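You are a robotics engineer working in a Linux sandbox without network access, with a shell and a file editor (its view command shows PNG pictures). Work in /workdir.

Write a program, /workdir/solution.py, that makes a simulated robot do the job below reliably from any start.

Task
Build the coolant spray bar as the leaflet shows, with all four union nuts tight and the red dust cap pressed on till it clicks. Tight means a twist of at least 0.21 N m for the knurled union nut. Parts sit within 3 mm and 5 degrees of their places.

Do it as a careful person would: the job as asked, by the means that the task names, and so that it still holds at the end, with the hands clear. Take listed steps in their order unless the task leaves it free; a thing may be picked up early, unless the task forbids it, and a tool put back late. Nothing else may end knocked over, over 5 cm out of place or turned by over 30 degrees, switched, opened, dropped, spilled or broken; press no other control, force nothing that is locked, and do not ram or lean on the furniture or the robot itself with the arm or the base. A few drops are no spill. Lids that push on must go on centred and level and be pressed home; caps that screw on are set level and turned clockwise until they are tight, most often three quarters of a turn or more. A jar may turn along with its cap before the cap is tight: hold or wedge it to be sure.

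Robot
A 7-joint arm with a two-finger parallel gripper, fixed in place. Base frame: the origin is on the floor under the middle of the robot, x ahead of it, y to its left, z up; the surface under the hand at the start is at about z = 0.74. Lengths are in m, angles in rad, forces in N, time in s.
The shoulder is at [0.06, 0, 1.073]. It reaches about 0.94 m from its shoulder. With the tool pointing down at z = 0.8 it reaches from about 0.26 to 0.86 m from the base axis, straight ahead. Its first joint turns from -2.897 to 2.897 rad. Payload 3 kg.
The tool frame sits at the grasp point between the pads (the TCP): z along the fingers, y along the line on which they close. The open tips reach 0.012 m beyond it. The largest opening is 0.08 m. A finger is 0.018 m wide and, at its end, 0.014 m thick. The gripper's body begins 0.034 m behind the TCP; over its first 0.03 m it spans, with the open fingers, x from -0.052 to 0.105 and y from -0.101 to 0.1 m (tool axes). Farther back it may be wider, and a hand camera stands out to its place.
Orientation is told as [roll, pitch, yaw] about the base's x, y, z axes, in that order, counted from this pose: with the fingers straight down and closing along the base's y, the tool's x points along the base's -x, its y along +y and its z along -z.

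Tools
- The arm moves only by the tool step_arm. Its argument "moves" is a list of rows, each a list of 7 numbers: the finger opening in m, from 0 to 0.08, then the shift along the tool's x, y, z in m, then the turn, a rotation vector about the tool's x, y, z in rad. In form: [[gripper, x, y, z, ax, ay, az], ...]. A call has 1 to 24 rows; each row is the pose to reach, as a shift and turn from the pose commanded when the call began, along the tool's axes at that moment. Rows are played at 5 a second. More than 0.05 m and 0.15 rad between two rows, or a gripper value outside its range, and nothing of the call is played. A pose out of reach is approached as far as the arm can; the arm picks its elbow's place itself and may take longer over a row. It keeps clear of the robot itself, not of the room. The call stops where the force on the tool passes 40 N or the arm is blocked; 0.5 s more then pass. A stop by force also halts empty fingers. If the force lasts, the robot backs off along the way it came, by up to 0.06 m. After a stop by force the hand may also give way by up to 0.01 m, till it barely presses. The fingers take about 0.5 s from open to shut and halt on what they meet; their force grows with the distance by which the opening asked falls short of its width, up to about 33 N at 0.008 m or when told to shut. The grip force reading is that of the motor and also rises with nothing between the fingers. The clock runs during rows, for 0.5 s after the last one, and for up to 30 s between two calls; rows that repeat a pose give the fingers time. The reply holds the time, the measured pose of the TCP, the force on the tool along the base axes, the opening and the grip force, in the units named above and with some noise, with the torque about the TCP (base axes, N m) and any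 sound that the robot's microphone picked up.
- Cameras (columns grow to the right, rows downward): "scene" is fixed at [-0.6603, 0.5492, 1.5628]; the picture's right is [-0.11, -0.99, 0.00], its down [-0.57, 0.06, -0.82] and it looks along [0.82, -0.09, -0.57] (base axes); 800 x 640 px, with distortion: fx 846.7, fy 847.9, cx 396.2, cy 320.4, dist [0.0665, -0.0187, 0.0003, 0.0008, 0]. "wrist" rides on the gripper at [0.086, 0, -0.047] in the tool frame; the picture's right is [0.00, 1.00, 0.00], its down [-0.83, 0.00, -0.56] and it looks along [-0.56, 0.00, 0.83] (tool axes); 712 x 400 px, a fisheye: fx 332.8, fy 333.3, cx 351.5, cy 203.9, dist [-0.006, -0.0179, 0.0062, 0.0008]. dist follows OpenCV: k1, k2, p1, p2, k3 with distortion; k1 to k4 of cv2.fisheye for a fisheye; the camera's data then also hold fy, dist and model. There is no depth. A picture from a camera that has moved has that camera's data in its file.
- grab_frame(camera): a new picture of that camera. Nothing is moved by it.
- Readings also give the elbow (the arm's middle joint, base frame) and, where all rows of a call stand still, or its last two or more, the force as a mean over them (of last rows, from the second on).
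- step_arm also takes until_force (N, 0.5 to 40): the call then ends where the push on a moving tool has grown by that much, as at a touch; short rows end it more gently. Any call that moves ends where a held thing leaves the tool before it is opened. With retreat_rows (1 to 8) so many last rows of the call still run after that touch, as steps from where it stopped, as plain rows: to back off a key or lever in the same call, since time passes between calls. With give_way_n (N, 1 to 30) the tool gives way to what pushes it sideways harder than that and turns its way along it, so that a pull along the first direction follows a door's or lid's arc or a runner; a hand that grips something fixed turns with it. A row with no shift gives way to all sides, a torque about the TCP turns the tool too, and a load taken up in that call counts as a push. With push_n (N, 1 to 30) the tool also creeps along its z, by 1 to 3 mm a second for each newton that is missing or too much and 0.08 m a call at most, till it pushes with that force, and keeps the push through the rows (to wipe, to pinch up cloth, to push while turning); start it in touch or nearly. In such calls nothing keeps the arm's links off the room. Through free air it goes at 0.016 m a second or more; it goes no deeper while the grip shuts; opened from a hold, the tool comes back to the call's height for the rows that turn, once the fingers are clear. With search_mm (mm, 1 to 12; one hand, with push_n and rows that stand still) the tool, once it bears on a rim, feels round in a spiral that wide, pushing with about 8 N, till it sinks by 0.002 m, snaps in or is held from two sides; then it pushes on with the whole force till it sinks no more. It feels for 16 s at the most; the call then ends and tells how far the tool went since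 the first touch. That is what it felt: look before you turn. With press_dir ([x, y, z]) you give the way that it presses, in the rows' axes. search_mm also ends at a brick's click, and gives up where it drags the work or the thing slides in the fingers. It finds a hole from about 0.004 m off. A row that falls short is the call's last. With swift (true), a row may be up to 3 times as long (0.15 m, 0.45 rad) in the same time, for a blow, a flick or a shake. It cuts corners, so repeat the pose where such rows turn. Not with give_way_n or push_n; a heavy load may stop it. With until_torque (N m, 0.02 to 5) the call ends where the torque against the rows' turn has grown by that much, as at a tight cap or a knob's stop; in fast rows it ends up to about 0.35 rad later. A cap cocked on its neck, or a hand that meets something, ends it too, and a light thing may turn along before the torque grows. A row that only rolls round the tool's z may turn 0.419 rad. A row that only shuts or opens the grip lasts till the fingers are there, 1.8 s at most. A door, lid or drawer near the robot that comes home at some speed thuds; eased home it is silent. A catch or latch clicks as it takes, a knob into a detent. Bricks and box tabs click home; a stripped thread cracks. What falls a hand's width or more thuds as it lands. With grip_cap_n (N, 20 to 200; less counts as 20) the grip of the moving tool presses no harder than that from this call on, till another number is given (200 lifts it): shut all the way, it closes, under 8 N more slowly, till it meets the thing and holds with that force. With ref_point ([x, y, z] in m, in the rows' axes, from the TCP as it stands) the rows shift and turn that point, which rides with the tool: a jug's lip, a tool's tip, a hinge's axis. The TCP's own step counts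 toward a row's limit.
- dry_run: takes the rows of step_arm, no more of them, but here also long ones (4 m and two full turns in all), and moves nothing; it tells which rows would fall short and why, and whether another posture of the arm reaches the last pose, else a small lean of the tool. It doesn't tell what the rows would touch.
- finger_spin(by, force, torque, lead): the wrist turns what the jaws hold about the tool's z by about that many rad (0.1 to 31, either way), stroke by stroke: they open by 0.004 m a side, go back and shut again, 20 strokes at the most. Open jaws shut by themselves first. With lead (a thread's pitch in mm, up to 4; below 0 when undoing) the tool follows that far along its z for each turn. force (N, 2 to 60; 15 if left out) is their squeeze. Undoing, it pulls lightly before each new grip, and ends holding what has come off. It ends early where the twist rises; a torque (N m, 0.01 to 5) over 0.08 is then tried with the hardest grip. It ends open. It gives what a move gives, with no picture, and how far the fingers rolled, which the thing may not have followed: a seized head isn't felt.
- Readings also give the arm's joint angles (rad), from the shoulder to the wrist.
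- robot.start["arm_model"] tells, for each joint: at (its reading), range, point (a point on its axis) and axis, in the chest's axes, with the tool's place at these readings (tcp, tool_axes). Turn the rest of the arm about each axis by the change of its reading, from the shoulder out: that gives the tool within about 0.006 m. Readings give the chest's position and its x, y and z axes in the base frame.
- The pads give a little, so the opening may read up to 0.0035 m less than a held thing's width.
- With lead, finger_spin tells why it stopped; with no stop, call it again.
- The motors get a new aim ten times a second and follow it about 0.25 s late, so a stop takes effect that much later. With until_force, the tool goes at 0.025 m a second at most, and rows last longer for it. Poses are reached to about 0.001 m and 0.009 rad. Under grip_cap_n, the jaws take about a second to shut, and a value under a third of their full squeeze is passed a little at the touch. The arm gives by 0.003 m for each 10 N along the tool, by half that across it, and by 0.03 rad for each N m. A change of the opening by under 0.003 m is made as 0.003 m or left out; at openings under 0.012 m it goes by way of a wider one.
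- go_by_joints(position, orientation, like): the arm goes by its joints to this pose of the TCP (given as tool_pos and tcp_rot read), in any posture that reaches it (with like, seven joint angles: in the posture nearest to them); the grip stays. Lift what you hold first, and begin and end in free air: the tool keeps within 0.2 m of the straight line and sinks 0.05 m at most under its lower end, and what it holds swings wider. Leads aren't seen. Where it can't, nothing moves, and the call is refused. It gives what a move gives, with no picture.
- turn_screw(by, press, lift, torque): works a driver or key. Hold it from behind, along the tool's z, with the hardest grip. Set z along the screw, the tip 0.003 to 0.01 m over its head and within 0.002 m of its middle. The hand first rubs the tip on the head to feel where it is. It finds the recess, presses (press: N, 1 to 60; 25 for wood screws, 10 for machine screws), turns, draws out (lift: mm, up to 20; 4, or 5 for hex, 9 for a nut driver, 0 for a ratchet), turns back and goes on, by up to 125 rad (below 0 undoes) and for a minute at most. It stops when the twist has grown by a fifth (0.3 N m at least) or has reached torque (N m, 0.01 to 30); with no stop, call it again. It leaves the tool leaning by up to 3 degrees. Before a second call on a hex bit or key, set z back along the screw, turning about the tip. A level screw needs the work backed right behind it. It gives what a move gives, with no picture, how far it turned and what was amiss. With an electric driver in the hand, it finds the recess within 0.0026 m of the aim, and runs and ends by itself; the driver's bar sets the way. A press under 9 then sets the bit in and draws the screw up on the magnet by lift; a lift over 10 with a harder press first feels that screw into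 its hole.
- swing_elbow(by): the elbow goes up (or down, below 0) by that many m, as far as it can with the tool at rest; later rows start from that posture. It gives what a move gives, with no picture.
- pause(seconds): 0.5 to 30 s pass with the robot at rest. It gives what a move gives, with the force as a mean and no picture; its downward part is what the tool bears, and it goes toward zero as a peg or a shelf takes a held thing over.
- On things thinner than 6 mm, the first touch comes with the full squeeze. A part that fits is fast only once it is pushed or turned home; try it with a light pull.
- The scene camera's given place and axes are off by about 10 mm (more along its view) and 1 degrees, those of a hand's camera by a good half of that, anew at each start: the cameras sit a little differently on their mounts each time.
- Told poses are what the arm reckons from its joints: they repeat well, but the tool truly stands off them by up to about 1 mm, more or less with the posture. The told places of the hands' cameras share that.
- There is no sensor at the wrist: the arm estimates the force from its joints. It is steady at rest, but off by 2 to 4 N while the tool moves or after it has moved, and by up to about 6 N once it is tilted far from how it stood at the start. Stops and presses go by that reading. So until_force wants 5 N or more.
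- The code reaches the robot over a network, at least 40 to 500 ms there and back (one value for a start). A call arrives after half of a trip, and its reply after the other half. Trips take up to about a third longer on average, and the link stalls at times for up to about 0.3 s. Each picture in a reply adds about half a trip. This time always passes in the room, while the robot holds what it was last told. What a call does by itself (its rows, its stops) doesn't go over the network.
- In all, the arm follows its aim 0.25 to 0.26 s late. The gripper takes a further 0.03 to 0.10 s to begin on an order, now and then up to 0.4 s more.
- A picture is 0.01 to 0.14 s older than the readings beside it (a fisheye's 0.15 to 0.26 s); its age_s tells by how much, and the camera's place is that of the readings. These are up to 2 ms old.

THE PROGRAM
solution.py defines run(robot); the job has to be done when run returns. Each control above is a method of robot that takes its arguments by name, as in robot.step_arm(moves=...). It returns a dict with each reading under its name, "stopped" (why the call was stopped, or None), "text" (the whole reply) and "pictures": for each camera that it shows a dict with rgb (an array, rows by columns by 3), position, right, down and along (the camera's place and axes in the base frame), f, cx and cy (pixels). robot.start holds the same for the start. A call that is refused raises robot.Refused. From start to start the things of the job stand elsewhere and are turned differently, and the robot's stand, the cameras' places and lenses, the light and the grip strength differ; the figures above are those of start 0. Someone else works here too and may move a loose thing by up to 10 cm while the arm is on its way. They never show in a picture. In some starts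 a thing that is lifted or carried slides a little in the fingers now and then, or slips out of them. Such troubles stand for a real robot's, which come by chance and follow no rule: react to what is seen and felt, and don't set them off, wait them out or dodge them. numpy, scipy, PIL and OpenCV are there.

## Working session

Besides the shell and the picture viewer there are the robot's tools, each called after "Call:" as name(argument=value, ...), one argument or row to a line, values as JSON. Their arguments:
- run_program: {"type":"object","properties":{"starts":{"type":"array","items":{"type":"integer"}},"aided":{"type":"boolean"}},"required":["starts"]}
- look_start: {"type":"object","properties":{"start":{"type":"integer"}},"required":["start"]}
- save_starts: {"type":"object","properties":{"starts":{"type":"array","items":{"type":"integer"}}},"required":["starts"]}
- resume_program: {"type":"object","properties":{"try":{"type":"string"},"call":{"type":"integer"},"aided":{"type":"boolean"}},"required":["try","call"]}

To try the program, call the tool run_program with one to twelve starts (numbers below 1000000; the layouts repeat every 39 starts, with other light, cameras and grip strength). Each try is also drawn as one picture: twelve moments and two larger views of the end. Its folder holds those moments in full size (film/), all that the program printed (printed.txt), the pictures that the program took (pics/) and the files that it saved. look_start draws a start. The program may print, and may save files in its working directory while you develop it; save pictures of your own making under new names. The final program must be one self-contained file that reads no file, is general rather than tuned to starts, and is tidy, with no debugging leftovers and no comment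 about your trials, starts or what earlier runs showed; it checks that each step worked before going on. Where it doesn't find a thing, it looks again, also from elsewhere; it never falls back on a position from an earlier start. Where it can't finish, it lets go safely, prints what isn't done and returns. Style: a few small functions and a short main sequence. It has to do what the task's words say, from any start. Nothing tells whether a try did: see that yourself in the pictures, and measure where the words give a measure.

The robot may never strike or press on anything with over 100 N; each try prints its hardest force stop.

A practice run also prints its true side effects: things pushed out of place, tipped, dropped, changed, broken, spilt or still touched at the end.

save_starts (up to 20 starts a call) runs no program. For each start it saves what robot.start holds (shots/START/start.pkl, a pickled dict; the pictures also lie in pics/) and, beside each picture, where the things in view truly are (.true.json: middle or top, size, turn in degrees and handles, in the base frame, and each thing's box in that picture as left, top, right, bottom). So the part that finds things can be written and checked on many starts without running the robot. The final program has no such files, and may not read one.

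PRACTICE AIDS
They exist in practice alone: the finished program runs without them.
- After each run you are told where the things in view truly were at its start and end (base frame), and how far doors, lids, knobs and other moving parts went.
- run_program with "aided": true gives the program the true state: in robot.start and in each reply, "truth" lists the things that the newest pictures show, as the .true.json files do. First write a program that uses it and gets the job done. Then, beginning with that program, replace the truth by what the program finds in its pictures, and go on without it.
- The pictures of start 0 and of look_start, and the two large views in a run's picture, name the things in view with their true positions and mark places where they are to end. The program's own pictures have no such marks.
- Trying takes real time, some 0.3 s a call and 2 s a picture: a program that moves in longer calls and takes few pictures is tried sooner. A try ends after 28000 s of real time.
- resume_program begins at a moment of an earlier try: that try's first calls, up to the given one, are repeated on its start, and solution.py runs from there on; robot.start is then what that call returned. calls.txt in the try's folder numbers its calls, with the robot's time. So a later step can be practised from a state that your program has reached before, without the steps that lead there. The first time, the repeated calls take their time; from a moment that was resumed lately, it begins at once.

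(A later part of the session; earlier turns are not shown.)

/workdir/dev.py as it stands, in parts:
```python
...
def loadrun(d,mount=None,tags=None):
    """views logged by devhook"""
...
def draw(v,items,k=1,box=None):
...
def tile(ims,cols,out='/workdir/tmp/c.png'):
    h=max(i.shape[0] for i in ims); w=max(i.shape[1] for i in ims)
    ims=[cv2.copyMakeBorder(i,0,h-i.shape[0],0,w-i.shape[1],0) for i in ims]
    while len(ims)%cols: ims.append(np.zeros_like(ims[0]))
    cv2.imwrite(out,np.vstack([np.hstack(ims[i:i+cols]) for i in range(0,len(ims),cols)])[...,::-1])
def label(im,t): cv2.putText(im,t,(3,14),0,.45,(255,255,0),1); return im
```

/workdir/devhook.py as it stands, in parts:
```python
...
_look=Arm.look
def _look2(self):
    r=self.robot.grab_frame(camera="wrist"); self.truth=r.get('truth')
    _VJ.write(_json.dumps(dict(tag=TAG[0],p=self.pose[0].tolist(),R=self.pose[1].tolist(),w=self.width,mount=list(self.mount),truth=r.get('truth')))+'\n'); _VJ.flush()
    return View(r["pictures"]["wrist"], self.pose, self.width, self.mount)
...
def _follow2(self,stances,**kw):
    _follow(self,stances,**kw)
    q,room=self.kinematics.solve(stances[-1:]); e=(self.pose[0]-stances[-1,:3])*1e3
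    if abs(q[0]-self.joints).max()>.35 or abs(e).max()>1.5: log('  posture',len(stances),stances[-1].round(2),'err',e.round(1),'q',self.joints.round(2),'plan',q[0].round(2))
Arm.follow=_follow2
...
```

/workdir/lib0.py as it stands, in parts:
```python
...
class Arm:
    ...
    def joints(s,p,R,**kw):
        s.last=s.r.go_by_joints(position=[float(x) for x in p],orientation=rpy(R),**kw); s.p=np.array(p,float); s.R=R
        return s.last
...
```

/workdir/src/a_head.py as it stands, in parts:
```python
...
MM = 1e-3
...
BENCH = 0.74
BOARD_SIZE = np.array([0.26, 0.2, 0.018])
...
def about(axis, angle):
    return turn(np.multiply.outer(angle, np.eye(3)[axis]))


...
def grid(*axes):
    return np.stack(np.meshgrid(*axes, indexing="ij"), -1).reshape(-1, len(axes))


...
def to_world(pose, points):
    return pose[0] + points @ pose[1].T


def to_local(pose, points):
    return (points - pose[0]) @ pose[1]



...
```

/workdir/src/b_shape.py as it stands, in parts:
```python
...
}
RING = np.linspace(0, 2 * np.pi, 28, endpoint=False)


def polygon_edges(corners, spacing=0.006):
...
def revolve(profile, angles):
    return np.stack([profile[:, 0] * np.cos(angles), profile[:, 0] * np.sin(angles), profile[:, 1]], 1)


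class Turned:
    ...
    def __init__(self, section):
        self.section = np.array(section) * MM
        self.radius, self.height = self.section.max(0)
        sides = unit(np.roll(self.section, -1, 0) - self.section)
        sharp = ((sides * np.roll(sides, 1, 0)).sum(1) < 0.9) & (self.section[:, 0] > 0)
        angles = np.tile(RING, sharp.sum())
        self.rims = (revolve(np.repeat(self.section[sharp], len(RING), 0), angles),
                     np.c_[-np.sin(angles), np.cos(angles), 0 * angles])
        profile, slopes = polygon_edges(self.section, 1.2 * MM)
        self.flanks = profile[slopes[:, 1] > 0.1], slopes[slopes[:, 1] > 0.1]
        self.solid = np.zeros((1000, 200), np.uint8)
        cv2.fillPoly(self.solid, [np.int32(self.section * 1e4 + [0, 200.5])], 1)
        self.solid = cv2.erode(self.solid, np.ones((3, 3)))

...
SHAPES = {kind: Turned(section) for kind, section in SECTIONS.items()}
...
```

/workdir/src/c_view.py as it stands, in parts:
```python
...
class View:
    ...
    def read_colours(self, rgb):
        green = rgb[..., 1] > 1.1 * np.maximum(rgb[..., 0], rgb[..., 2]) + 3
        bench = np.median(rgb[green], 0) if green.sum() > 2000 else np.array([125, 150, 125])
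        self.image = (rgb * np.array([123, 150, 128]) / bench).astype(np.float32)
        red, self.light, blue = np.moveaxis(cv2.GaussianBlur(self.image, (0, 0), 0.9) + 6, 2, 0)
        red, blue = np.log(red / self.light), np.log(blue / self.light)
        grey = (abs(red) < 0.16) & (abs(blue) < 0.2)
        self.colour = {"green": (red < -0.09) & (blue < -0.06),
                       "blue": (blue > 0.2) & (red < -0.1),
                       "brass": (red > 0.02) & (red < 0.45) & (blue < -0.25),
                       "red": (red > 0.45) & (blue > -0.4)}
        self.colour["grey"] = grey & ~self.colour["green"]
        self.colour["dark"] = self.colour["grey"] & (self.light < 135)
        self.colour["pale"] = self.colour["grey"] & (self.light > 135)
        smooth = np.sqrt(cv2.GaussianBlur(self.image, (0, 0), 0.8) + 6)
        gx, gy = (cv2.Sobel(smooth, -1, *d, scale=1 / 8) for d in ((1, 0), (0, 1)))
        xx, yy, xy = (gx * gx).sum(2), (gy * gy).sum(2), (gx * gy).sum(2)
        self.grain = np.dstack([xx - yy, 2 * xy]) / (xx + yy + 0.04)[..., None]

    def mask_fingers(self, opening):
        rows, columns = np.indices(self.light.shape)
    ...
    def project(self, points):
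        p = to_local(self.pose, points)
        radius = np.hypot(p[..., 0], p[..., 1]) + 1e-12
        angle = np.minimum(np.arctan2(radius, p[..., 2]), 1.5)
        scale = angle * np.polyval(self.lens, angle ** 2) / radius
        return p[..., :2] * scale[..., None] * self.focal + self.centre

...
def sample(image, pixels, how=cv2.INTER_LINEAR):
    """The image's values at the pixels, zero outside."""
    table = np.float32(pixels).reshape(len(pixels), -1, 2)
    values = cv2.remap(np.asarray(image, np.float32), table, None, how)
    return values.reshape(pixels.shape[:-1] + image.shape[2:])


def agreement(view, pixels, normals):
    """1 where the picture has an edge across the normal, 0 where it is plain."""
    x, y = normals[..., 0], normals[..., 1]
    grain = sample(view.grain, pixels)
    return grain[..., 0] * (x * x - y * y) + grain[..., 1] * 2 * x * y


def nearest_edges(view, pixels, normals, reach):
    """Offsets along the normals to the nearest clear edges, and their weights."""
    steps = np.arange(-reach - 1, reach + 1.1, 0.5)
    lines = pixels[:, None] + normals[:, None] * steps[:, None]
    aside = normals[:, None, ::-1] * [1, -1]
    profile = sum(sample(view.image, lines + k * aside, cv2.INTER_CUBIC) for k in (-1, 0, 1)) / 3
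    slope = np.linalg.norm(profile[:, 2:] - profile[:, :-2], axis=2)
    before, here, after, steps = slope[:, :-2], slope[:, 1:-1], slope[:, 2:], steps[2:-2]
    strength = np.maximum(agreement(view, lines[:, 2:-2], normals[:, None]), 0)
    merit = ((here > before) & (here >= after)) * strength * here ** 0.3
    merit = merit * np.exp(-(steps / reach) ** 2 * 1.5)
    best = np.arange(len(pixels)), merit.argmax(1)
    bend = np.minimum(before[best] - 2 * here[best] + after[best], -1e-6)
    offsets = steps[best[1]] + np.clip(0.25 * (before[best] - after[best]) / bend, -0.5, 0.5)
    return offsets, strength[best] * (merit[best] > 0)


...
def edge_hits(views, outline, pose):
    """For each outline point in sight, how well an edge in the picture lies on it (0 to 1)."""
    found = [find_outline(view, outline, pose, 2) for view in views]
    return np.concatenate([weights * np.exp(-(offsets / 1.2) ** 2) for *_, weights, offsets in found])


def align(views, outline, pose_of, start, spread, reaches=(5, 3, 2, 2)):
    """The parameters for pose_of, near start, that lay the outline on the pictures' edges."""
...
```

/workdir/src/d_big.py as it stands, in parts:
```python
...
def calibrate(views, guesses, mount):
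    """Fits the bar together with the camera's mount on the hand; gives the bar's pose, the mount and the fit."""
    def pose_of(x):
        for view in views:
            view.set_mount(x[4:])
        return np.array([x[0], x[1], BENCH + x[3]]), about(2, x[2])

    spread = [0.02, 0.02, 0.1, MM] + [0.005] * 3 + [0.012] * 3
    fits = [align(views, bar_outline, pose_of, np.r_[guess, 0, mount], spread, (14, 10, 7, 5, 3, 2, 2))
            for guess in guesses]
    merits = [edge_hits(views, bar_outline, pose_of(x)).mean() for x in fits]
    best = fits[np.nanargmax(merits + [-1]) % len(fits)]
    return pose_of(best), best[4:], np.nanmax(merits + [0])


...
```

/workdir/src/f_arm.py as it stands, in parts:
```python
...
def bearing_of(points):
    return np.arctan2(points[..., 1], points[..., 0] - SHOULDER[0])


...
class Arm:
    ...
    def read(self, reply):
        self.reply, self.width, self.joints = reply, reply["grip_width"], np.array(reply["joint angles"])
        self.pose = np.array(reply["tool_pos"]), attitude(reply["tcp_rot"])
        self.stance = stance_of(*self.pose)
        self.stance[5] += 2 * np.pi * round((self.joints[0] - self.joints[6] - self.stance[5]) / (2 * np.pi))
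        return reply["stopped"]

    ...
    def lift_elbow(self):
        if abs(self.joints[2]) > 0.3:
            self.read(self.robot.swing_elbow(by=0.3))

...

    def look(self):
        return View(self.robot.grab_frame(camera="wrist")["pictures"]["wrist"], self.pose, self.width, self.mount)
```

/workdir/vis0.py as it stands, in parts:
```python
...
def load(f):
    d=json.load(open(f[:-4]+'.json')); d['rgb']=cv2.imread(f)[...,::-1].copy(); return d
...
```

Call:
run_program(
  starts=[11,18,5,25],
  aided=true,
)

```text
start 11: the program ran to its end; ended at 181 s after 97 calls; force stops 0; side effects: none; picture: runs/012_start11/film.png
truly, at the start (base frame, m): spray bar body middle [0.592, 0.452, 0.766], turned 18.0 degrees; white check valve middle [0.385, 0.626, 0.756], turned -107.0 degrees; steel hose tail middle [0.4, 0.725, 0.776], turned 130.0 degrees; blue strainer middle [0.391, 0.512, 0.748], turned 128.0 degrees; brass spray jet middle [0.284, 0.793, 0.747], turned 33.0 degrees; blue strainer middle [0.222, 0.69, 0.751], turned 128.0 degrees; brass spray jet middle [0.24, 0.64, 0.752], turned -18.0 degrees; blue strainer middle [0.315, 0.571, 0.751], turned -171.0 degrees; brass spray jet middle [0.284, 0.618, 0.752], turned 81.0 degrees; knurled union nut middle [0.629, 0.297, 0.755], turned -120.0 degrees; knurled union nut middle [0.903, 0.239, 0.769], turned 97.0 degrees; knurled union nut middle [0.751, 0.389, 0.769], turned -40.0 degrees; knurled union nut middle [0.761, 0.132, 0.751], turned -39.0 degrees; red dust cap middle [0.81, 0.338, 0.767], turned -124.0 degrees
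truly, at the end (base frame, m): spray bar body middle [0.592, 0.452, 0.766], turned 18.0 degrees; white check valve middle [0.385, 0.626, 0.756], turned -107.0 degrees; steel hose tail middle [0.4, 0.725, 0.776], turned 130.0 degrees; blue strainer middle [0.391, 0.512, 0.748], turned 128.0 degrees; brass spray jet middle [0.284, 0.793, 0.747], turned 33.0 degrees; blue strainer middle [0.222, 0.69, 0.751], turned 128.0 degrees; brass spray jet middle [0.24, 0.64, 0.752], turned -18.0 degrees; blue strainer middle [0.315, 0.571, 0.751], turned -171.0 degrees; brass spray jet middle [0.284, 0.618, 0.752], turned 81.0 degrees; knurled union nut middle [0.629, 0.297, 0.755], turned -120.0 degrees; knurled union nut middle [0.903, 0.239, 0.769], turned 97.0 degrees; knurled union nut middle [0.751, 0.389, 0.769], turned -40.0 degrees; knurled union nut middle [0.761, 0.132, 0.751], turned -39.0 degrees; red dust cap middle [0.81, 0.338, 0.767], turned -124.0 degrees; black parts board middle [0.797, 0.282, 0.749], turned -30.0 degrees; duster middle [1.1, 0.203, 0.757], its own corners [[1.194, 0.199, 0.741], [1.165, 0.278, 0.749], [1.003, 0.171, 0.741], [1.121, 0.094, 0.741]], 27% lying open

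start 18: the program ran to its end; ended at 238 s after 106 calls; force stops 0; side effects: none; picture: runs/012_start18/film.png
truly, at the start (base frame, m): spray bar body middle [0.511, 0.443, 0.766], turned 50.0 degrees; white check valve middle [0.271, 0.471, 0.751], turned 145.0 degrees; steel hose tail middle [0.337, 0.482, 0.761], turned -15.0 degrees; blue strainer middle [0.215, 0.564, 0.751], turned -33.0 degrees; brass spray jet middle [0.314, 0.454, 0.752], turned -51.0 degrees; blue strainer middle [0.14, 0.709, 0.748], turned 173.0 degrees; brass spray jet middle [0.223, 0.527, 0.747], turned 128.0 degrees; blue strainer middle [0.166, 0.596, 0.748], turned 124.0 degrees; brass spray jet middle [0.251, 0.732, 0.767], turned -91.0 degrees; knurled union nut middle [0.526, 0.217, 0.769], turned -22.0 degrees; knurled union nut middle [0.582, 0.105, 0.751], turned 170.0 degrees; knurled union nut middle [0.508, 0.331, 0.751], turned 45.0 degrees; knurled union nut middle [0.758, 0.2, 0.769], turned 0.0 degrees; red dust cap middle [0.733, 0.261, 0.767], turned -117.0 degrees
truly, at the end (base frame, m): spray bar body middle [0.511, 0.443, 0.766], turned 50.0 degrees; white check valve middle [0.271, 0.471, 0.751], turned 145.0 degrees; steel hose tail middle [0.337, 0.482, 0.761], turned -15.0 degrees; blue strainer middle [0.215, 0.564, 0.751], turned -33.0 degrees; brass spray jet middle [0.314, 0.454, 0.752], turned -51.0 degrees; blue strainer middle [0.14, 0.709, 0.748], turned 173.0 degrees; brass spray jet middle [0.223, 0.527, 0.747], turned 128.0 degrees; blue strainer middle [0.166, 0.596, 0.748], turned 124.0 degrees; brass spray jet middle [0.251, 0.732, 0.767], turned -91.0 degrees; knurled union nut middle [0.526, 0.217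, 0.769], turned -22.0 degrees; knurled union nut middle [0.582, 0.105, 0.751], turned 170.0 degrees; knurled union nut middle [0.508, 0.331, 0.751], turned 45.0 degrees; knurled union nut middle [0.758, 0.2, 0.769], turned 0.0 degrees; red dust cap middle [0.733, 0.261, 0.767], turned -117.0 degrees; black parts board middle [0.655, 0.236, 0.749], turned -20.0 degrees; duster middle [0.993, 0.168, 0.757], its own corners [[1.088, 0.163, 0.741], [1.059, 0.243, 0.749], [0.897, 0.136, 0.741], [1.015, 0.059, 0.741]], 27% lying open

start 5: the program ran to its end; ended at 183 s after 101 calls; force stops 0; side effects: none; picture: runs/012_start5/film.png
truly, at the start (base frame, m): spray bar body middle [0.582, 0.456, 0.766], turned -177.0 degrees; white check valve middle [0.422, 0.488, 0.748], turned -6.0 degrees; steel hose tail middle [0.494, 0.547, 0.747], turned -134.0 degrees; blue strainer middle [0.34, 0.47, 0.751], turned 142.0 degrees; brass spray jet middle [0.334, 0.488, 0.747], turned 136.0 degrees; blue strainer middle [0.265, 0.675, 0.756], turned 88.0 degrees; brass spray jet middle [0.449, 0.605, 0.767], turned -84.0 degrees; blue strainer middle [0.216, 0.626, 0.751], turned 74.0 degrees; brass spray jet middle [0.267, 0.543, 0.752], turned 92.0 degrees; knurled union nut middle [0.624, 0.287, 0.769], turned -121.0 degrees; knurled union nut middle [0.841, 0.117, 0.751], turned 13.0 degrees; knurled union nut middle [0.698, 0.319, 0.769], turned 41.0 degrees; knurled union nut middle [0.84, 0.229, 0.769], turned 145.0 degrees; red dust cap middle [0.895, 0.195, 0.748], turned 53.0 degrees
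truly, at the end (base frame, m): spray bar body middle [0.582, 0.456, 0.766], turned -177.0 degrees; white check valve middle [0.422, 0.488, 0.748], turned -6.0 degrees; steel hose tail middle [0.494, 0.547, 0.747], turned -134.0 degrees; blue strainer middle [0.34, 0.47, 0.751], turned 142.0 degrees; brass spray jet middle [0.334, 0.488, 0.747], turned 136.0 degrees; blue strainer middle [0.265, 0.675, 0.756], turned 88.0 degrees; brass spray jet middle [0.449, 0.605, 0.767], turned -84.0 degrees; blue strainer middle [0.216, 0.626, 0.751], turned 74.0 degrees; brass spray jet middle [0.267, 0.543, 0.752], turned 92.0 degrees; knurled union nut middle [0.624, 0.287, 0.769], turned -121.0 degrees; knurled union nut middle [0.841, 0.117, 0.751], turned 13.0 degrees; knurled union nut middle [0.698, 0.319, 0.769], turned 41.0 degrees; knurled union nut middle [0.84, 0.229, 0.769], turned 145.0 degrees; red dust cap middle [0.895, 0.195, 0.748], turned 53.0 degrees; black parts board middle [0.756, 0.255, 0.749], turned -38.0 degrees; duster middle [1.064, 0.168, 0.757], its own corners [[1.158, 0.163, 0.741], [1.13, 0.243, 0.749], [0.968, 0.136, 0.741], [1.086, 0.059, 0.741]], 27% lying open

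start 25: the program ran to its end; ended at 174 s after 96 calls; force stops 0; side effects: none; picture: runs/012_start25/film.png
truly, at the start (base frame, m): spray bar body middle [0.603, 0.442, 0.766], turned -106.0 degrees; white check valve middle [0.293, 0.621, 0.751], turned 115.0 degrees; steel hose tail middle [0.431, 0.7, 0.776], turned 133.0 degrees; blue strainer middle [0.519, 0.523, 0.748], turned -1.0 degrees; brass spray jet middle [0.433, 0.456, 0.752], turned -113.0 degrees; blue strainer middle [0.251, 0.649, 0.748], turned 156.0 degrees; brass spray jet middle [0.329, 0.572, 0.752], turned 72.0 degrees; blue strainer middle [0.348, 0.529, 0.751], turned -16.0 degrees; brass spray jet middle [0.387, 0.74, 0.767], turned -88.0 degrees; knurled union nut middle [0.655, 0.154, 0.758], turned -11.0 degrees; knurled union nut middle [0.931, 0.105, 0.751], turned -166.0 degrees; knurled union nut middle [0.7, 0.277, 0.769], turned -68.0 degrees; knurled union nut middle [0.848, 0.181, 0.769], turned -22.0 degrees; red dust cap middle [0.717, 0.193, 0.767], turned 13.0 degrees; black parts board middle [0.43, 0.654, 0.749], turned -42.0 degrees
truly, at the end (base frame, m): spray bar body middle [0.603, 0.442, 0.766], turned -106.0 degrees; white check valve middle [0.241, 0.596, 0.751], turned 116.0 degrees; steel hose tail middle [0.431, 0.7, 0.776], turned 133.0 degrees; blue strainer middle [0.519, 0.523, 0.748], turned -1.0 degrees; brass spray jet middle [0.433, 0.456, 0.752], turned -113.0 degrees; blue strainer middle [0.251, 0.649, 0.748], turned 156.0 degrees; brass spray jet middle [0.329, 0.572, 0.752], turned 72.0 degrees; blue strainer middle [0.348, 0.529, 0.751], turned -16.0 degrees; brass spray jet middle [0.387, 0.74, 0.767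], turned -88.0 degrees; knurled union nut middle [0.655, 0.154, 0.758], turned -11.0 degrees; knurled union nut middle [0.931, 0.105, 0.751], turned -166.0 degrees; knurled union nut middle [0.7, 0.277, 0.769], turned -68.0 degrees; knurled union nut middle [0.848, 0.181, 0.769], turned -22.0 degrees; red dust cap middle [0.717, 0.193, 0.767], turned 13.0 degrees; black parts board middle [0.775, 0.194, 0.749], turned -50.0 degrees; duster middle [1.135, 0.168, 0.757], its own corners [[1.229, 0.163, 0.741], [1.201, 0.243, 0.749], [1.039, 0.136, 0.741], [1.157, 0.059, 0.741]], 27% lying open
```

```bash
cd /workdir; for s in 11 5; do cut -c1-200 runs/012_start$s/log.txt; done; grep -h -e cal -e done runs/012_start{18,25}/log.txt; cat runs/012*/printed.txt
```

```text
    2   posture 11 [0.52 0.   1.1  0.   0.   0.01] err [ 0.3 -0.9 -0.2] q [ 0.36 -0.3  -0.33  2.3  -0.1   1.13  0.08] plan [ 0.01 -0.29 -0.    2.31 -0.    1.12 -0.  ]
   22 bar [0.5925 0.453  0.3088] 0.5356309660240652 [-1.0214  5.2562  7.725   4.3553 -3.9348 -1.8356] [0.592, 0.452, 0.766] 0.3141592653589793
   25 boards [(array([0.397 , 0.6796, 2.3539]), np.float64(0.8401321410580519)), (array([0.7966, 0.2833, 2.6095]), np.float64(0.760331690789407))]
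   26 leaflet (array([0.7716, 0.608 , 5.2145]), np.float64(0.7525269341720199))
   31   posture 22 [0.59 0.45 0.87 0.   0.   1.4 ] err [-1.   2.  -3.5] q [ 0.74  0.7  -0.05  1.59  0.05  0.86 -0.72] plan [ 0.7   0.69 -0.    1.6  -0.    0.85 -0.7 ]
   35   posture 15 [ 0.55  0.45  0.86  0.   -0.45  0.  ] err [0.5 0.2 0.8] q [ 1.43  0.7  -0.66  1.98  0.18  0.29  0.79] plan [ 0.8   0.57 -0.06  1.93 -0.75  0.41  1.42]
   36   elbow [ 1.43  0.7  -0.66  1.98  0.18  0.29  0.79] [ 1.21  0.62 -0.47  1.98 -0.26  0.3   1.1 ] [ 0.1 -0.5 -0.4] 1.3
   43   posture 35 [0.6  0.46 0.87 0.   0.   3.84] err [ 0.4 -0.1  0.1] q [ 0.09  0.92  0.8   1.52 -0.73  1.03 -2.75] plan [ 0.7   0.71  0.    1.56 -0.    0.87 -3.13]
   45   elbow [ 0.09  0.92  0.8   1.52 -0.73  1.03 -2.75] [ 0.46  0.74  0.3   1.56 -0.25  0.89 -2.99] [ 0.  -0.4 -0.2] 1.5
   59 cal 0.5840335642933324 [-1.9998  2.1818  5.7394  1.3512 -2.0534 -2.5316] [0.5915 0.4525 0.3108] [0.5915 0.4525 0.7407]
   84   posture 24 [0.22 0.69 0.83 0.   0.   0.35] err [-0.5 -0.3 -0.7] q [ 1.64  0.84 -0.37  1.51  0.37  0.86  0.78] plan [ 1.34  0.8  -0.    1.52 -0.    0.82  0.99]
   85   elbow [ 1.64  0.84 -0.37  1.51  0.37  0.86  0.78] [ 1.55  0.82 -0.26  1.52  0.25  0.84  0.84] [-0.1  0.   0.1] 1.1
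  179   posture 24 [0.76 0.13 0.83 0.   0.   0.7 ] err [-0.1  0.4  0.7] q [ 0.55  0.88 -0.46  1.47  0.46  0.9  -0.76] plan [ 0.19  0.81 -0.    1.49 -0.    0.84 -0.51]
  180   elbow [ 0.55  0.88 -0.46  1.47  0.46  0.9  -0.76] [ 0.49  0.86 -0.39  1.48  0.39  0.88 -0.72] [0.1 0.1 0.3] 1.0
  182 done 180.9
   12   posture 6 [0.28 0.4  1.1  0.   0.   1.07] err [ 0.5  0.6 -0.3] q [ 0.68 -0.3   0.36  2.3   0.11  1.13 -0.08] plan [ 1.07 -0.29 -0.    2.31  0.    1.12 -0.  ]
   14   posture 6 [0.13 0.45 1.1  0.   0.   1.42] err [-0.7 -1.9  0.7] q [ 0.86 -0.34  0.51  2.31  0.19  1.14 -0.15] plan [ 1.42 -0.29 -0.    2.31  0.    1.12 -0.  ]
   18 bar [ 0.5802  0.4595 -3.0819] 0.5123331693162823 [  2.2977   4.6231 -11.1339  -0.567   -4.3661   1.4596] [0.582, 0.456, 0.766] -3.0892327760299634
   19 boards [(array([0.3573, 0.6444, 2.361 ]), np.float64(0.8196647203356046)), (array([0.753 , 0.2588, 2.4807]), np.float64(0.7215537515852741))]
   21 leaflet (array([0.6827, 0.6449, 5.3028]), np.float64(0.7526863529218422))
   25   posture 22 [0.58 0.46 0.86 0.   0.   1.4 ] err [0.7 2.7 0.3] q [ 0.59  0.69  0.16  1.62 -0.13  0.84 -0.6 ] plan [ 0.72  0.68 -0.    1.63  0.    0.84 -0.68]
   29   posture 15 [ 0.62  0.45  0.85  0.   -0.45  2.79] err [ 0.1 -0.5  0.3] q [ 0.24  1.04  0.57  1.13 -0.13  1.32 -2.13] plan [ 0.58  0.97  0.01  1.12  0.36  1.35 -2.34]
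   30   elbow [ 0.24  1.04  0.57  1.13 -0.13  1.32 -2.13] [ 0.3   1.02  0.46  1.13 -0.02  1.32 -2.17] [0.3 0.5 0.5] 1.1
   37   posture 34 [ 0.58  0.46  0.86  0.    0.   -1.05] err [-0.4 -0.   0.1] q [ 1.13  0.76 -0.49  1.59  0.42  0.9   1.54] plan [ 0.73  0.69 -0.    1.61  0.    0.85  1.78]
   38   elbow [ 1.13  0.76 -0.49  1.59  0.42  0.9   1.54] [ 1.07  0.74 -0.41  1.59  0.35  0.89  1.58] [0.2 0.  0.2] 1.1
   46   posture 10 [ 0.54  0.46  0.85  0.   -0.45  0.  ] err [0.  1.4 0.2] q [ 1.31  0.64 -0.54  1.99 -0.14  0.3   1.04] plan [ 0.82  0.56 -0.06  1.95 -0.77  0.41  1.46]
   47   elbow [ 1.31  0.64 -0.54  1.99 -0.14  0.3   1.04] [ 1.22  0.61 -0.45  1.98 -0.3   0.32  1.16] [-0.2  0.1 -0.2] 1.2
   53 cal 0.5682898140696268 [ -1.2627   2.476  -12.0894   0.0293  -6.8154   7.2331] [ 0.5818  0.4551 -3.0884] [0.5818 0.4551 0.7391]
   77   posture 24 [0.21 0.63 0.83 0.   0.   2.44] err [ 0.1 -0.2  0.3] q [ 0.82  0.72  0.56  1.81 -0.53  0.76 -0.78] plan [ 1.33  0.62 -0.    1.83  0.    0.68 -1.11]
   78   elbow [ 0.82  0.72  0.56  1.81 -0.53  0.76 -0.78] [ 1.18  0.63  0.16  1.83 -0.15  0.69 -1.02] [-0.3  0.4 -0.4] 1.5
   89   posture 6 [0.27 0.54 0.83 0.   0.   0.  ] err [-0.  -0.1  0.9] q [ 1.56  0.51 -0.35  2.09  0.29  0.59  1.  ] plan [ 1.2   0.48 -0.    2.1   0.    0.57  1.2 ]
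  103   posture 24 [0.34 0.49 0.82 0.   0.   0.  ] err [-0.  -0.3 -0.1] q [ 1.44  0.48 -0.36  2.17  0.31  0.55  0.84] plan [ 1.06  0.44 -0.    2.18  0.    0.52  1.06]
  104   elbow [ 1.44  0.48 -0.36  2.17  0.31  0.55  0.84] [ 1.44  0.48 -0.36  2.17  0.31  0.55  0.84] [0. 0. 0.] 0.9
  106   posture 2 [0.34 0.47 0.83 0.   0.   0.  ] err [ 0.2 -0.1 -0.4] q [ 1.42  0.44 -0.37  2.22  0.3   0.53  0.81] plan [ 1.03  0.41 -0.    2.23  0.    0.51  1.03]
  106   elbow [ 1.42  0.44 -0.37  2.22  0.3   0.53  0.81] [ 1.42  0.44 -0.37  2.22  0.3   0.54  0.81] [0.  0.1 0. ] 1.0
  118   posture 23 [0.45 0.6  0.84 0.   0.   0.  ] err [-0.   0.3 -0.2] q [ 1.3   0.85 -0.38  1.45  0.36  0.91  0.81] plan [ 1.    0.8  -0.    1.47  0.    0.88  1.  ]
  120   elbow [ 1.3   0.85 -0.38  1.45  0.36  0.91  0.81] [ 1.19  0.82 -0.24  1.46  0.22  0.89  0.88] [ 0.1  0.  -0.1] 1.2
  140   elbow [ 0.78  0.59 -0.32  1.88  0.27  0.71  0.29] [ 0.78  0.59 -0.32  1.88  0.27  0.71  0.29] [-0.1  0.1 -0.1] 1.0
  152   elbow [ 0.71  0.81 -0.31  1.5   0.29  0.88  0.3 ] [ 0.58  0.78 -0.14  1.5   0.13  0.86  0.39] [ 0.   0.3 -0.1] 1.2
  158   elbow [ 0.03  1.09  0.32  1.03 -0.01  0.93 -1.22] [ 0.03  1.09  0.32  1.04 -0.01  0.93 -1.22] [ 0.   0.  -0.2] 1.0
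  161   posture 5 [ 0.88  0.18  0.82  0.   -0.3   1.05] err [-1.8 -0.   0.4] q [ 0.09  1.4   0.25  0.5   0.    1.07 -0.94] plan [ 0.15  1.41  0.05  0.47  0.21  1.08 -0.97]
  165   posture 14 [ 0.88  0.2   0.82  0.   -0.3  -0.35] err [ 2.6  1.2 -0.6] q [ 0.37  1.26 -0.22  0.77  0.03  0.88  0.67] plan [ 0.28  1.23 -0.03  0.82 -0.2   0.86  0.74]
  174 done 182.9
   65 cal 0.5234999484894116 [ -1.9276  -0.8154 -12.8039   4.7994  -6.7944   6.1093] [0.5116 0.443  0.8682] [0.5116 0.443  0.7393]
  208 done 237.4
   54 cal 0.6151309044967985 [ 2.796  -2.1579 -6.2887  2.7201  3.5254  0.0405] [ 0.6026  0.4419 -1.8599] [0.6026 0.4419 0.7408]
  171 done 174.0
```

```bash
cd /workdir; cat > src/e_part.py <<'E'

# ---------------------------------------------------------------- the small parts

LYING = {"valve": 76, "strainer": 76, "tail": 96, "jet": 102, "nut": 90, "cap": 90}
STEM = {"valve": 0.013, "strainer": 0.013, "tail": 0.004, "jet": 0.004, "nut": 0, "cap": 0}


@dataclass(eq=False)
class Part:
    kind: str
    pose: tuple
    sunk: float = 0.0
    fit: float = 0.0

    @property
    def shape(self):
        return SHAPES[self.kind]

    @property
    def size(self):
        return [2 * self.shape.radius, self.shape.height]

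    @property
    def axis(self):
        return self.pose[1][:, 2]

    @property
    def middle(self):
        return self.pose[0] + self.axis * self.shape.height / 2

    def outline(self, eye):
        points, tangents = self.shape(eye)
        shown = points[:, 2] > self.sunk - 1e-4
        return points[shown], tangents[shown]


def rest_pose(kind, floor, x, y, azimuth, tilt):
    """The pose of a part that touches the floor, its middle over (x, y) and its top tilted towards the azimuth."""
    shape, rotation = SHAPES[kind], about(2, azimuth) @ about(1, tilt)
    lowest = (shape.section @ [-abs(np.sin(tilt)), np.cos(tilt)]).min()
    return np.array([x, y, floor - lowest]) - rotation[:, 2] * [1, 1, 0] * shape.height / 2, rotation
E
python3 - <<'E'
s=open('/workdir/src/d_big.py').read()
s=s.replace("[0.005] * 3 + [0.012] * 3","[0.004, 0.004, 0.01] + [0.01] * 3")
open('/workdir/src/d_big.py','w').write(s)
s=open('/workdir/src/f_arm.py').read()
s=s.replace("    def look(self):\n","    def look(self):\n        self.read(self.robot.pause(seconds=0.5))\n").replace("abs(self.joints[2]) > 0.3","abs(self.joints[2]) > 0.45")
open('/workdir/src/f_arm.py','w').write(s)
s=open('/workdir/devhook.py').read()
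s=s.replace("def _look2(self):\n","def _look2(self):\n    self.read(self.robot.pause(seconds=0.5))\n").replace("abs(q[0]-self.joints).max()>.35 or abs(e).max()>1.5","abs(q[0]-self.joints).max()>.9 or abs(e).max()>3")
open('/workdir/devhook.py','w').write(s)
E
cat >> dev.py <<'E'
KIND={'white check valve':'valve','steel hose tail':'tail','blue strainer':'strainer','brass spray jet':'jet','knurled union nut':'nut','red dust cap':'cap'}
def truepart(t):
    k=KIND[t['name']]; tilt=np.radians(t['tilt']); az=np.radians(t['yaw']+90); c=t['centre']
    if t['tilt']==0: floor=t['foot_top_z'][0]
    else: floor=BENCH if c[2]<.76 else BENCH+.018
    sunk=STEM[k] if t['tilt']==0 and .742<floor<.757 else 0
    if sunk: floor=BENCH+.018-sunk
    return Part(k,rest_pose(k,floor,c[0],c[1],az,tilt),sunk),(floor,c[0],c[1],az,tilt)
def instances(runs):
    out=[]
    for d in runs:
        V=loadrun(d); s=int(d.split('start')[1])%39
        P=[t for t in json.load(open(f'/workdir/shots/{s}/pics/000_scene.true.json'))['things'] if t['size'][0]<.05]; P.sort(key=lambda t:-bearing_of(np.array(t['centre'])))
        for i,t in enumerate(P):
            W=[v for v in V if v.tag=='p%d'%i]
            if len(W)==2 and any(u['name']==t['name'] and np.linalg.norm(np.subtract(u['centre'],t['centre']))<.003 for u in W[1].truth): out.append((t,W,d))
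    return out
E
cat > tmp/t4.py <<'E'
import sys; sys.path.insert(0,'/workdir')
from dev import *
I=instances(sorted(glob.glob('runs/012_*')))
ims=[]; cnt={}
for t,W,d in sorted(I,key=lambda i:i[0]['name']):
    p,(fl,x,y,az,tilt)=truepart(t)
    if p.kind not in sys.argv[1:]: continue
    key=(p.kind,t['tilt'],p.sunk); cnt[key]=cnt.get(key,0)+1
    if cnt[key]>(2 if 20<t['tilt']<160 else 1): continue
    f=lambda u:rest_pose(p.kind,fl,*u,tilt)
    u=align(W,p.outline,f,[x,y,az],[.002,.002,.1]); p.pose=f(u)
    for v in W:
        c=v.project(p.middle); h=40 if p.kind in('nut',) else 50 if p.kind=='tail' else 32
        v.image=v.image*np.clip(200/np.percentile(cv2.getRectSubPix(v.image,(2*h,2*h),tuple(map(float,c))),99),1,3)
        ims+= [label(draw(v,[],150/h,(*c,h)),f"{p.kind} {t['tilt']} {edge_hits([v],p.outline,p.pose).mean():.2f}"),draw(v,[(p.outline,p.pose)],150/h,(*c,h))]
tile(ims,8)
E
python3 tmp/t4.py valve strainer jet
```

```text
(no output)
```

View /workdir/tmp/c.png

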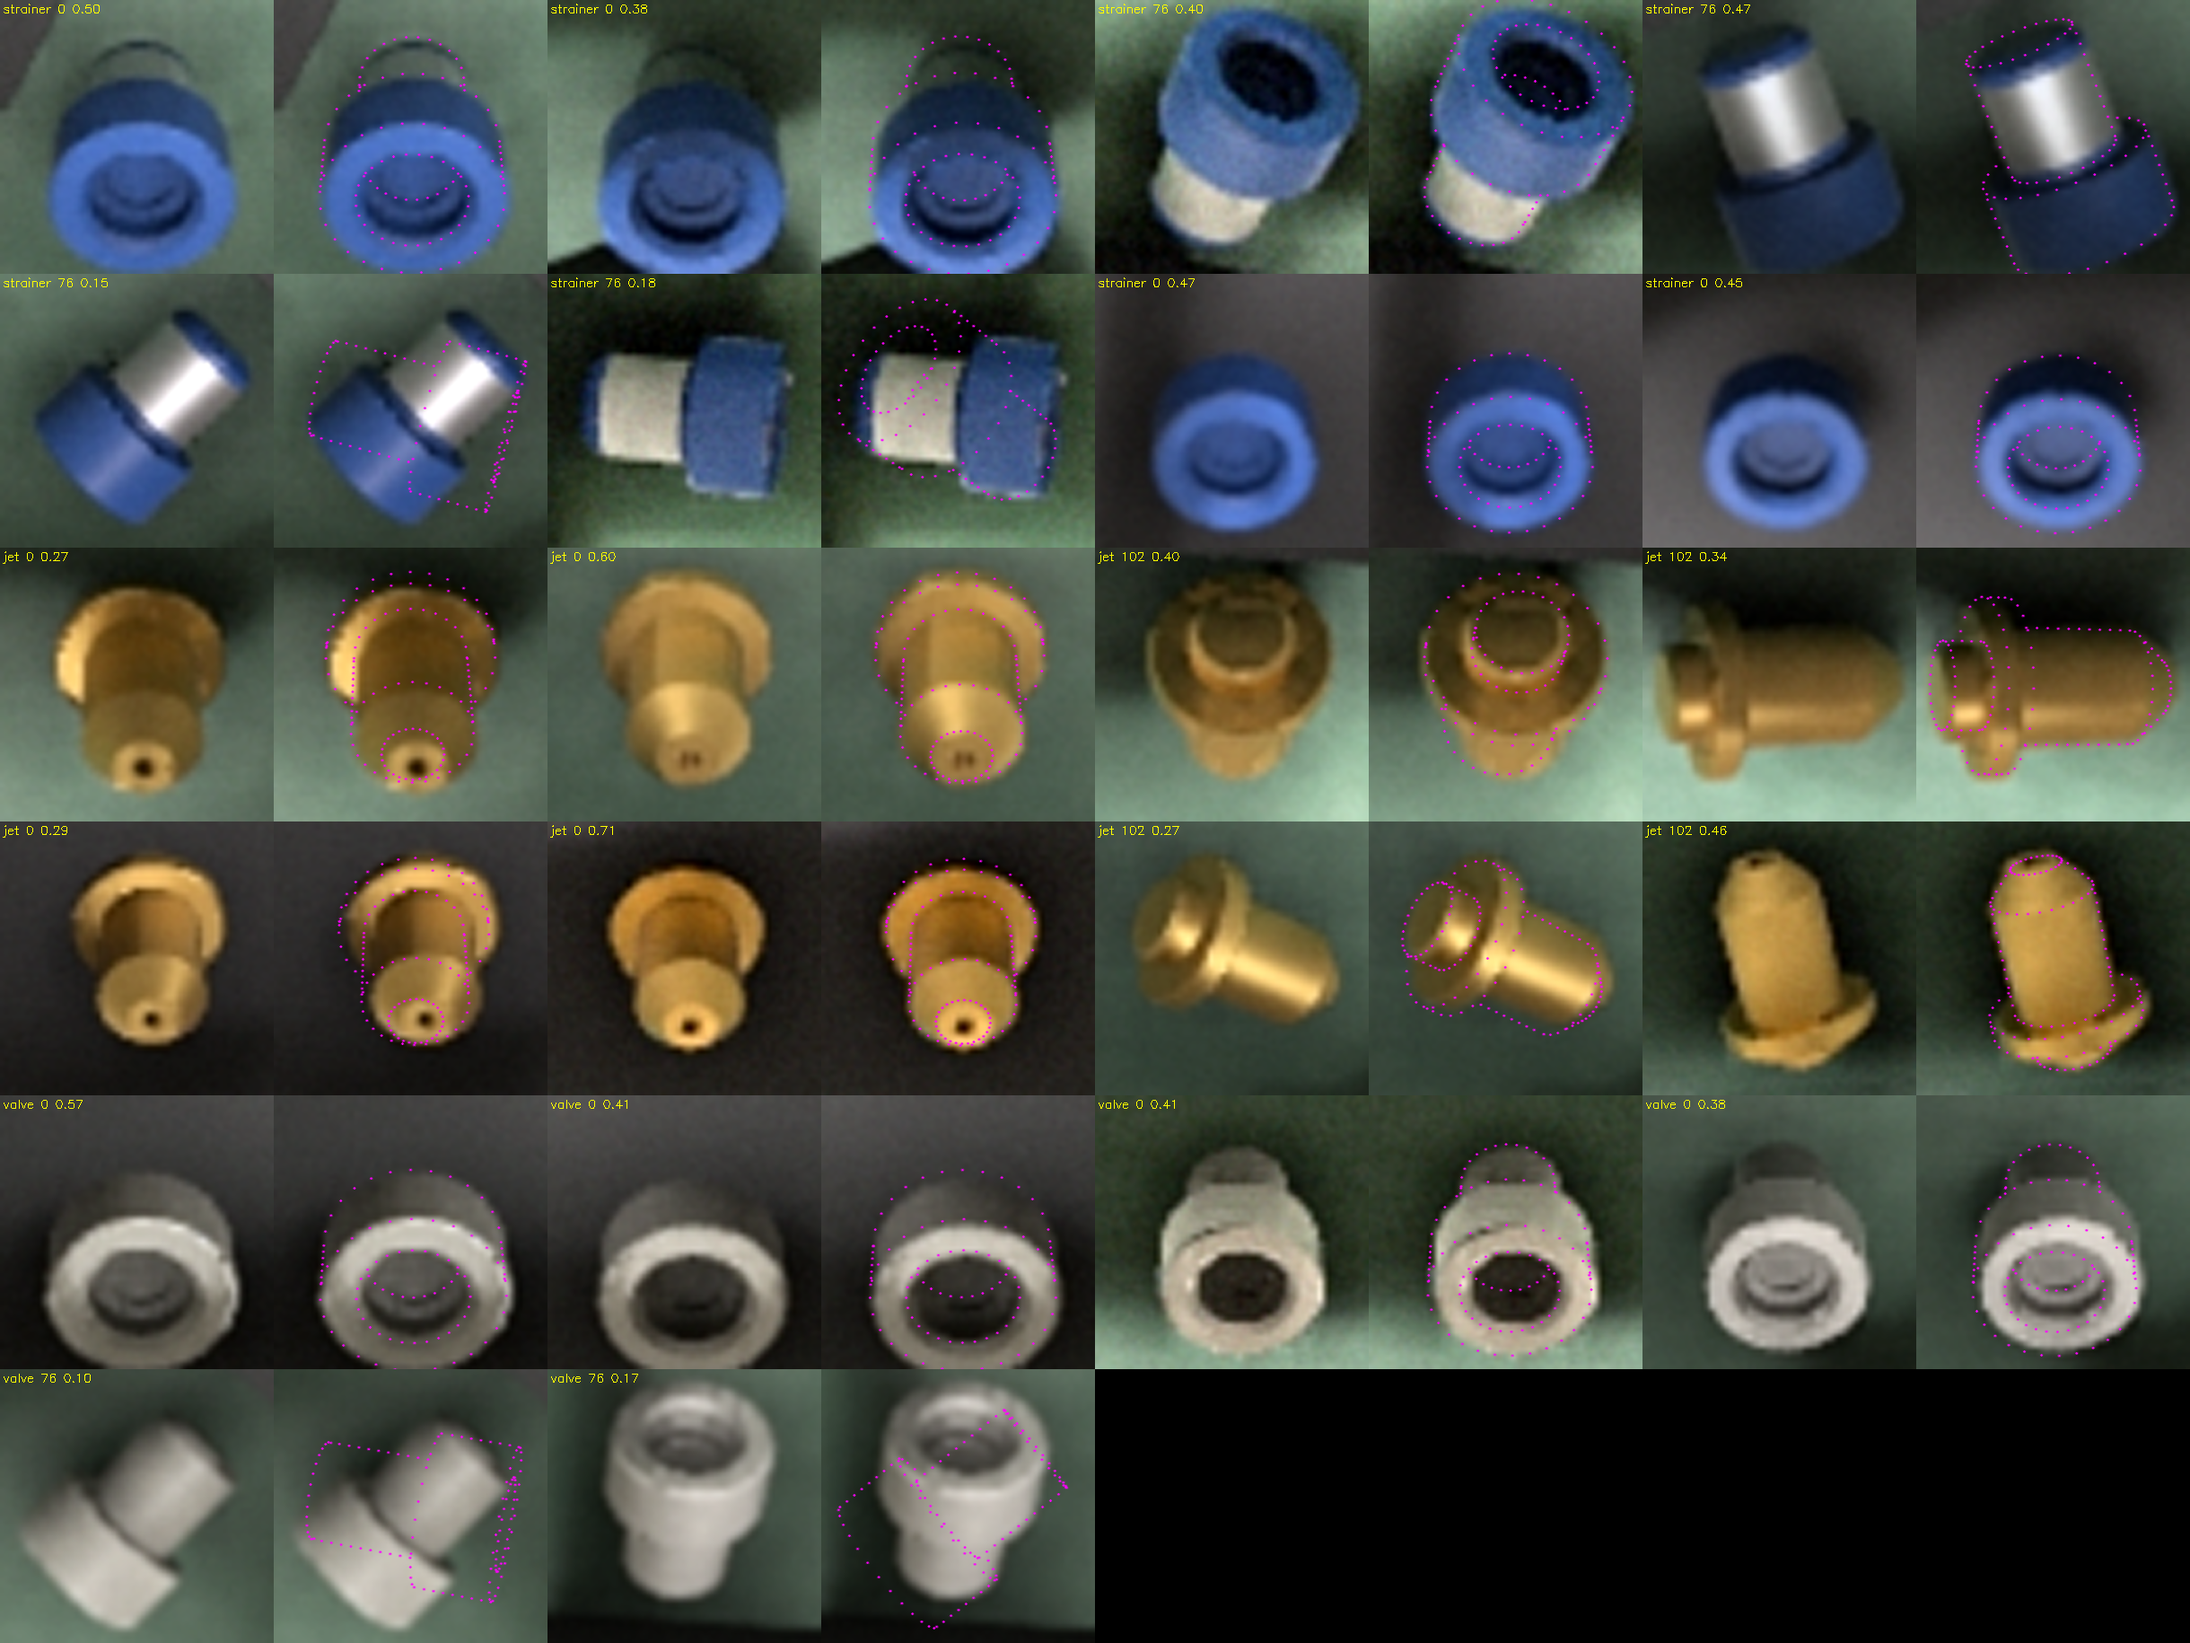

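```bash
cd /workdir; python3 - <<'E'
s=open('/workdir/src/b_shape.py').read()
s=s.replace("RING = np.linspace(0, 2 * np.pi, 28, endpoint=False)\n","")
a=s.index("        angles = np.tile(RING"); b=s.index("        self.flanks")
s=s[:a]+'''        counts = (self.section[sharp, 0] * 2 * np.pi / (1.5 * MM)).astype(int)
        angles = np.concatenate([np.linspace(0, 2 * np.pi, count, endpoint=False) for count in counts])
        self.rims = (revolve(np.repeat(self.section[sharp], counts, 0), angles),
                     np.c_[-np.sin(angles), np.cos(angles), 0 * angles])
        profile, slopes = polygon_edges(self.section, 1.2 * MM)
'''+s[b:]
open('/workdir/src/b_shape.py','w').write(s)
s=open('/workdir/src/c_view.py').read()
s=s.replace('''(xx + yy + 0.04)[..., None]
''','''(xx + yy + 0.04)[..., None]
        self.soft_grain = cv2.GaussianBlur(self.grain, (0, 0), 1.2)
''').replace("def agreement(view, pixels, normals):","def agreement(grain, pixels, normals):").replace("    grain = sample(view.grain, pixels)\n","    grain = sample(grain, pixels)\n").replace("agreement(view, lines","agreement(view.grain, lines")
open('/workdir/src/c_view.py','w').write(s)
E
cat >> src/e_part.py <<'E'


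def postures(kind, on_board):
    """The ways (floor, depth in a hole, azimuth, tilt) in which a part may rest."""
    floor = BENCH + on_board * BOARD_SIZE[2]
    ways = [(floor, 0, azimuth, np.radians(LYING[kind])) for azimuth in np.radians(np.arange(0, 360, 15))]
    ways += [(floor, 0, 0, 0), (floor, 0, 0, np.pi)]
    return ways + [(floor - STEM[kind], STEM[kind], 0, 0)] * bool(on_board and STEM[kind])


def best_shift(views, part, shifts):
    """Which of the shifts lays the part's outline best on the pictures, and how well."""
    merit = 0
    for view in views:
        points, tangents = part.outline(to_local(part.pose, view.pose[0]))
        pixels, normals = view.normals(to_world(part.pose, points[::2]), tangents[::2] @ part.pose[1].T)
        moves = view.project(part.middle + shifts) - view.project(part.middle)
        merit = merit + (agreement(view.soft_grain, pixels + moves[:, None], normals) - 0.15).sum(1)
    return merit.max(), shifts[merit.argmax()]


def evidence(views, part):
    hits = edge_hits(views, part.outline, part.pose)
    part.fit = hits.sum() / (len(hits) + 10)
    return (hits - 0.2).sum()


def identify(views, kinds, spot, floors):
    """The part, of one of the kinds, that best explains the pictures of the spot."""
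    shifts, rough = grid(*[np.arange(-7, 8) * MM] * 2, [0]), []
    for kind in kinds:
        for floor, sunk, azimuth, tilt in (way for on_board in floors for way in postures(kind, on_board)):
            part = Part(kind, rest_pose(kind, floor, *spot, azimuth, tilt), sunk)
            merit, shift = best_shift(views, part, shifts)
            rough.append((merit, part, floor, [*(spot + shift[:2]), azimuth], tilt))
    fitted = []
    for _, part, floor, place, tilt in sorted(rough, key=lambda entry: -entry[0])[:6]:
        pose_of = lambda x: rest_pose(part.kind, floor, *x, tilt)
        part.pose = pose_of(align(views, part.outline, pose_of, place, [0.003, 0.003, 0.2], (4, 3, 2)))
        fitted.append(part)
    return max(fitted, key=lambda part: evidence(views, part))
E
cat > tmp/t4.py <<'E'
import sys; sys.path.insert(0,'/workdir')
from dev import *
I=instances(sorted(glob.glob('runs/012_*')))
ims=[]; cnt={}; out=[]; t0=time.time()
for t,W,d in sorted(I,key=lambda i:i[0]['name']):
    p,(fl,x,y,az,tilt)=truepart(t)
    p=identify(W,[p.kind],np.array([x,y])+[.002,-.002],[t['foot_top_z'][0]>.743 and t['tilt'] in(0,180)])
    out.append((p,W,t))
    tl=np.degrees(np.arccos(p.axis[2]))
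    if abs(tl-t['tilt'])>5 or p.fit<.3: print(d,p.kind,t['tilt'],tl.round(),p.fit.round(2),((p.middle-t['centre'])*1e3).round(1))
    if p.kind not in sys.argv[1:]: continue
    key=(p.kind,t['tilt'],p.sunk); cnt[key]=cnt.get(key,0)+1
    if cnt[key]>(2 if 20<t['tilt']<160 else 1): continue
    for v in W:
        c=v.project(p.middle); h=48 if p.kind in('nut',) else 55 if p.kind=='tail' else 36
        v=copy(v); v.image=v.image*np.clip(200/np.percentile(cv2.getRectSubPix(v.image,(2*h,2*h),tuple(map(float,c))),99),1,3)
        ims+= [label(draw(v,[],120/h,(*c,h)),f"{p.kind} {t['tilt']} {edge_hits([v],p.outline,p.pose).mean():.2f}"),draw(v,[(p.outline,p.pose)],120/h,(*c,h))]
print(len(I),time.time()-t0)
tile(ims,8)
E
python3 tmp/t4.py nut tail cap
```

```text
runs/012_start25 nut 39 90.0 0.29 [ 3.  0. -3.]
runs/012_start11 cap 0 180.0 0.42 [0.1 0.8 0. ]
51 5.239025354385376
```

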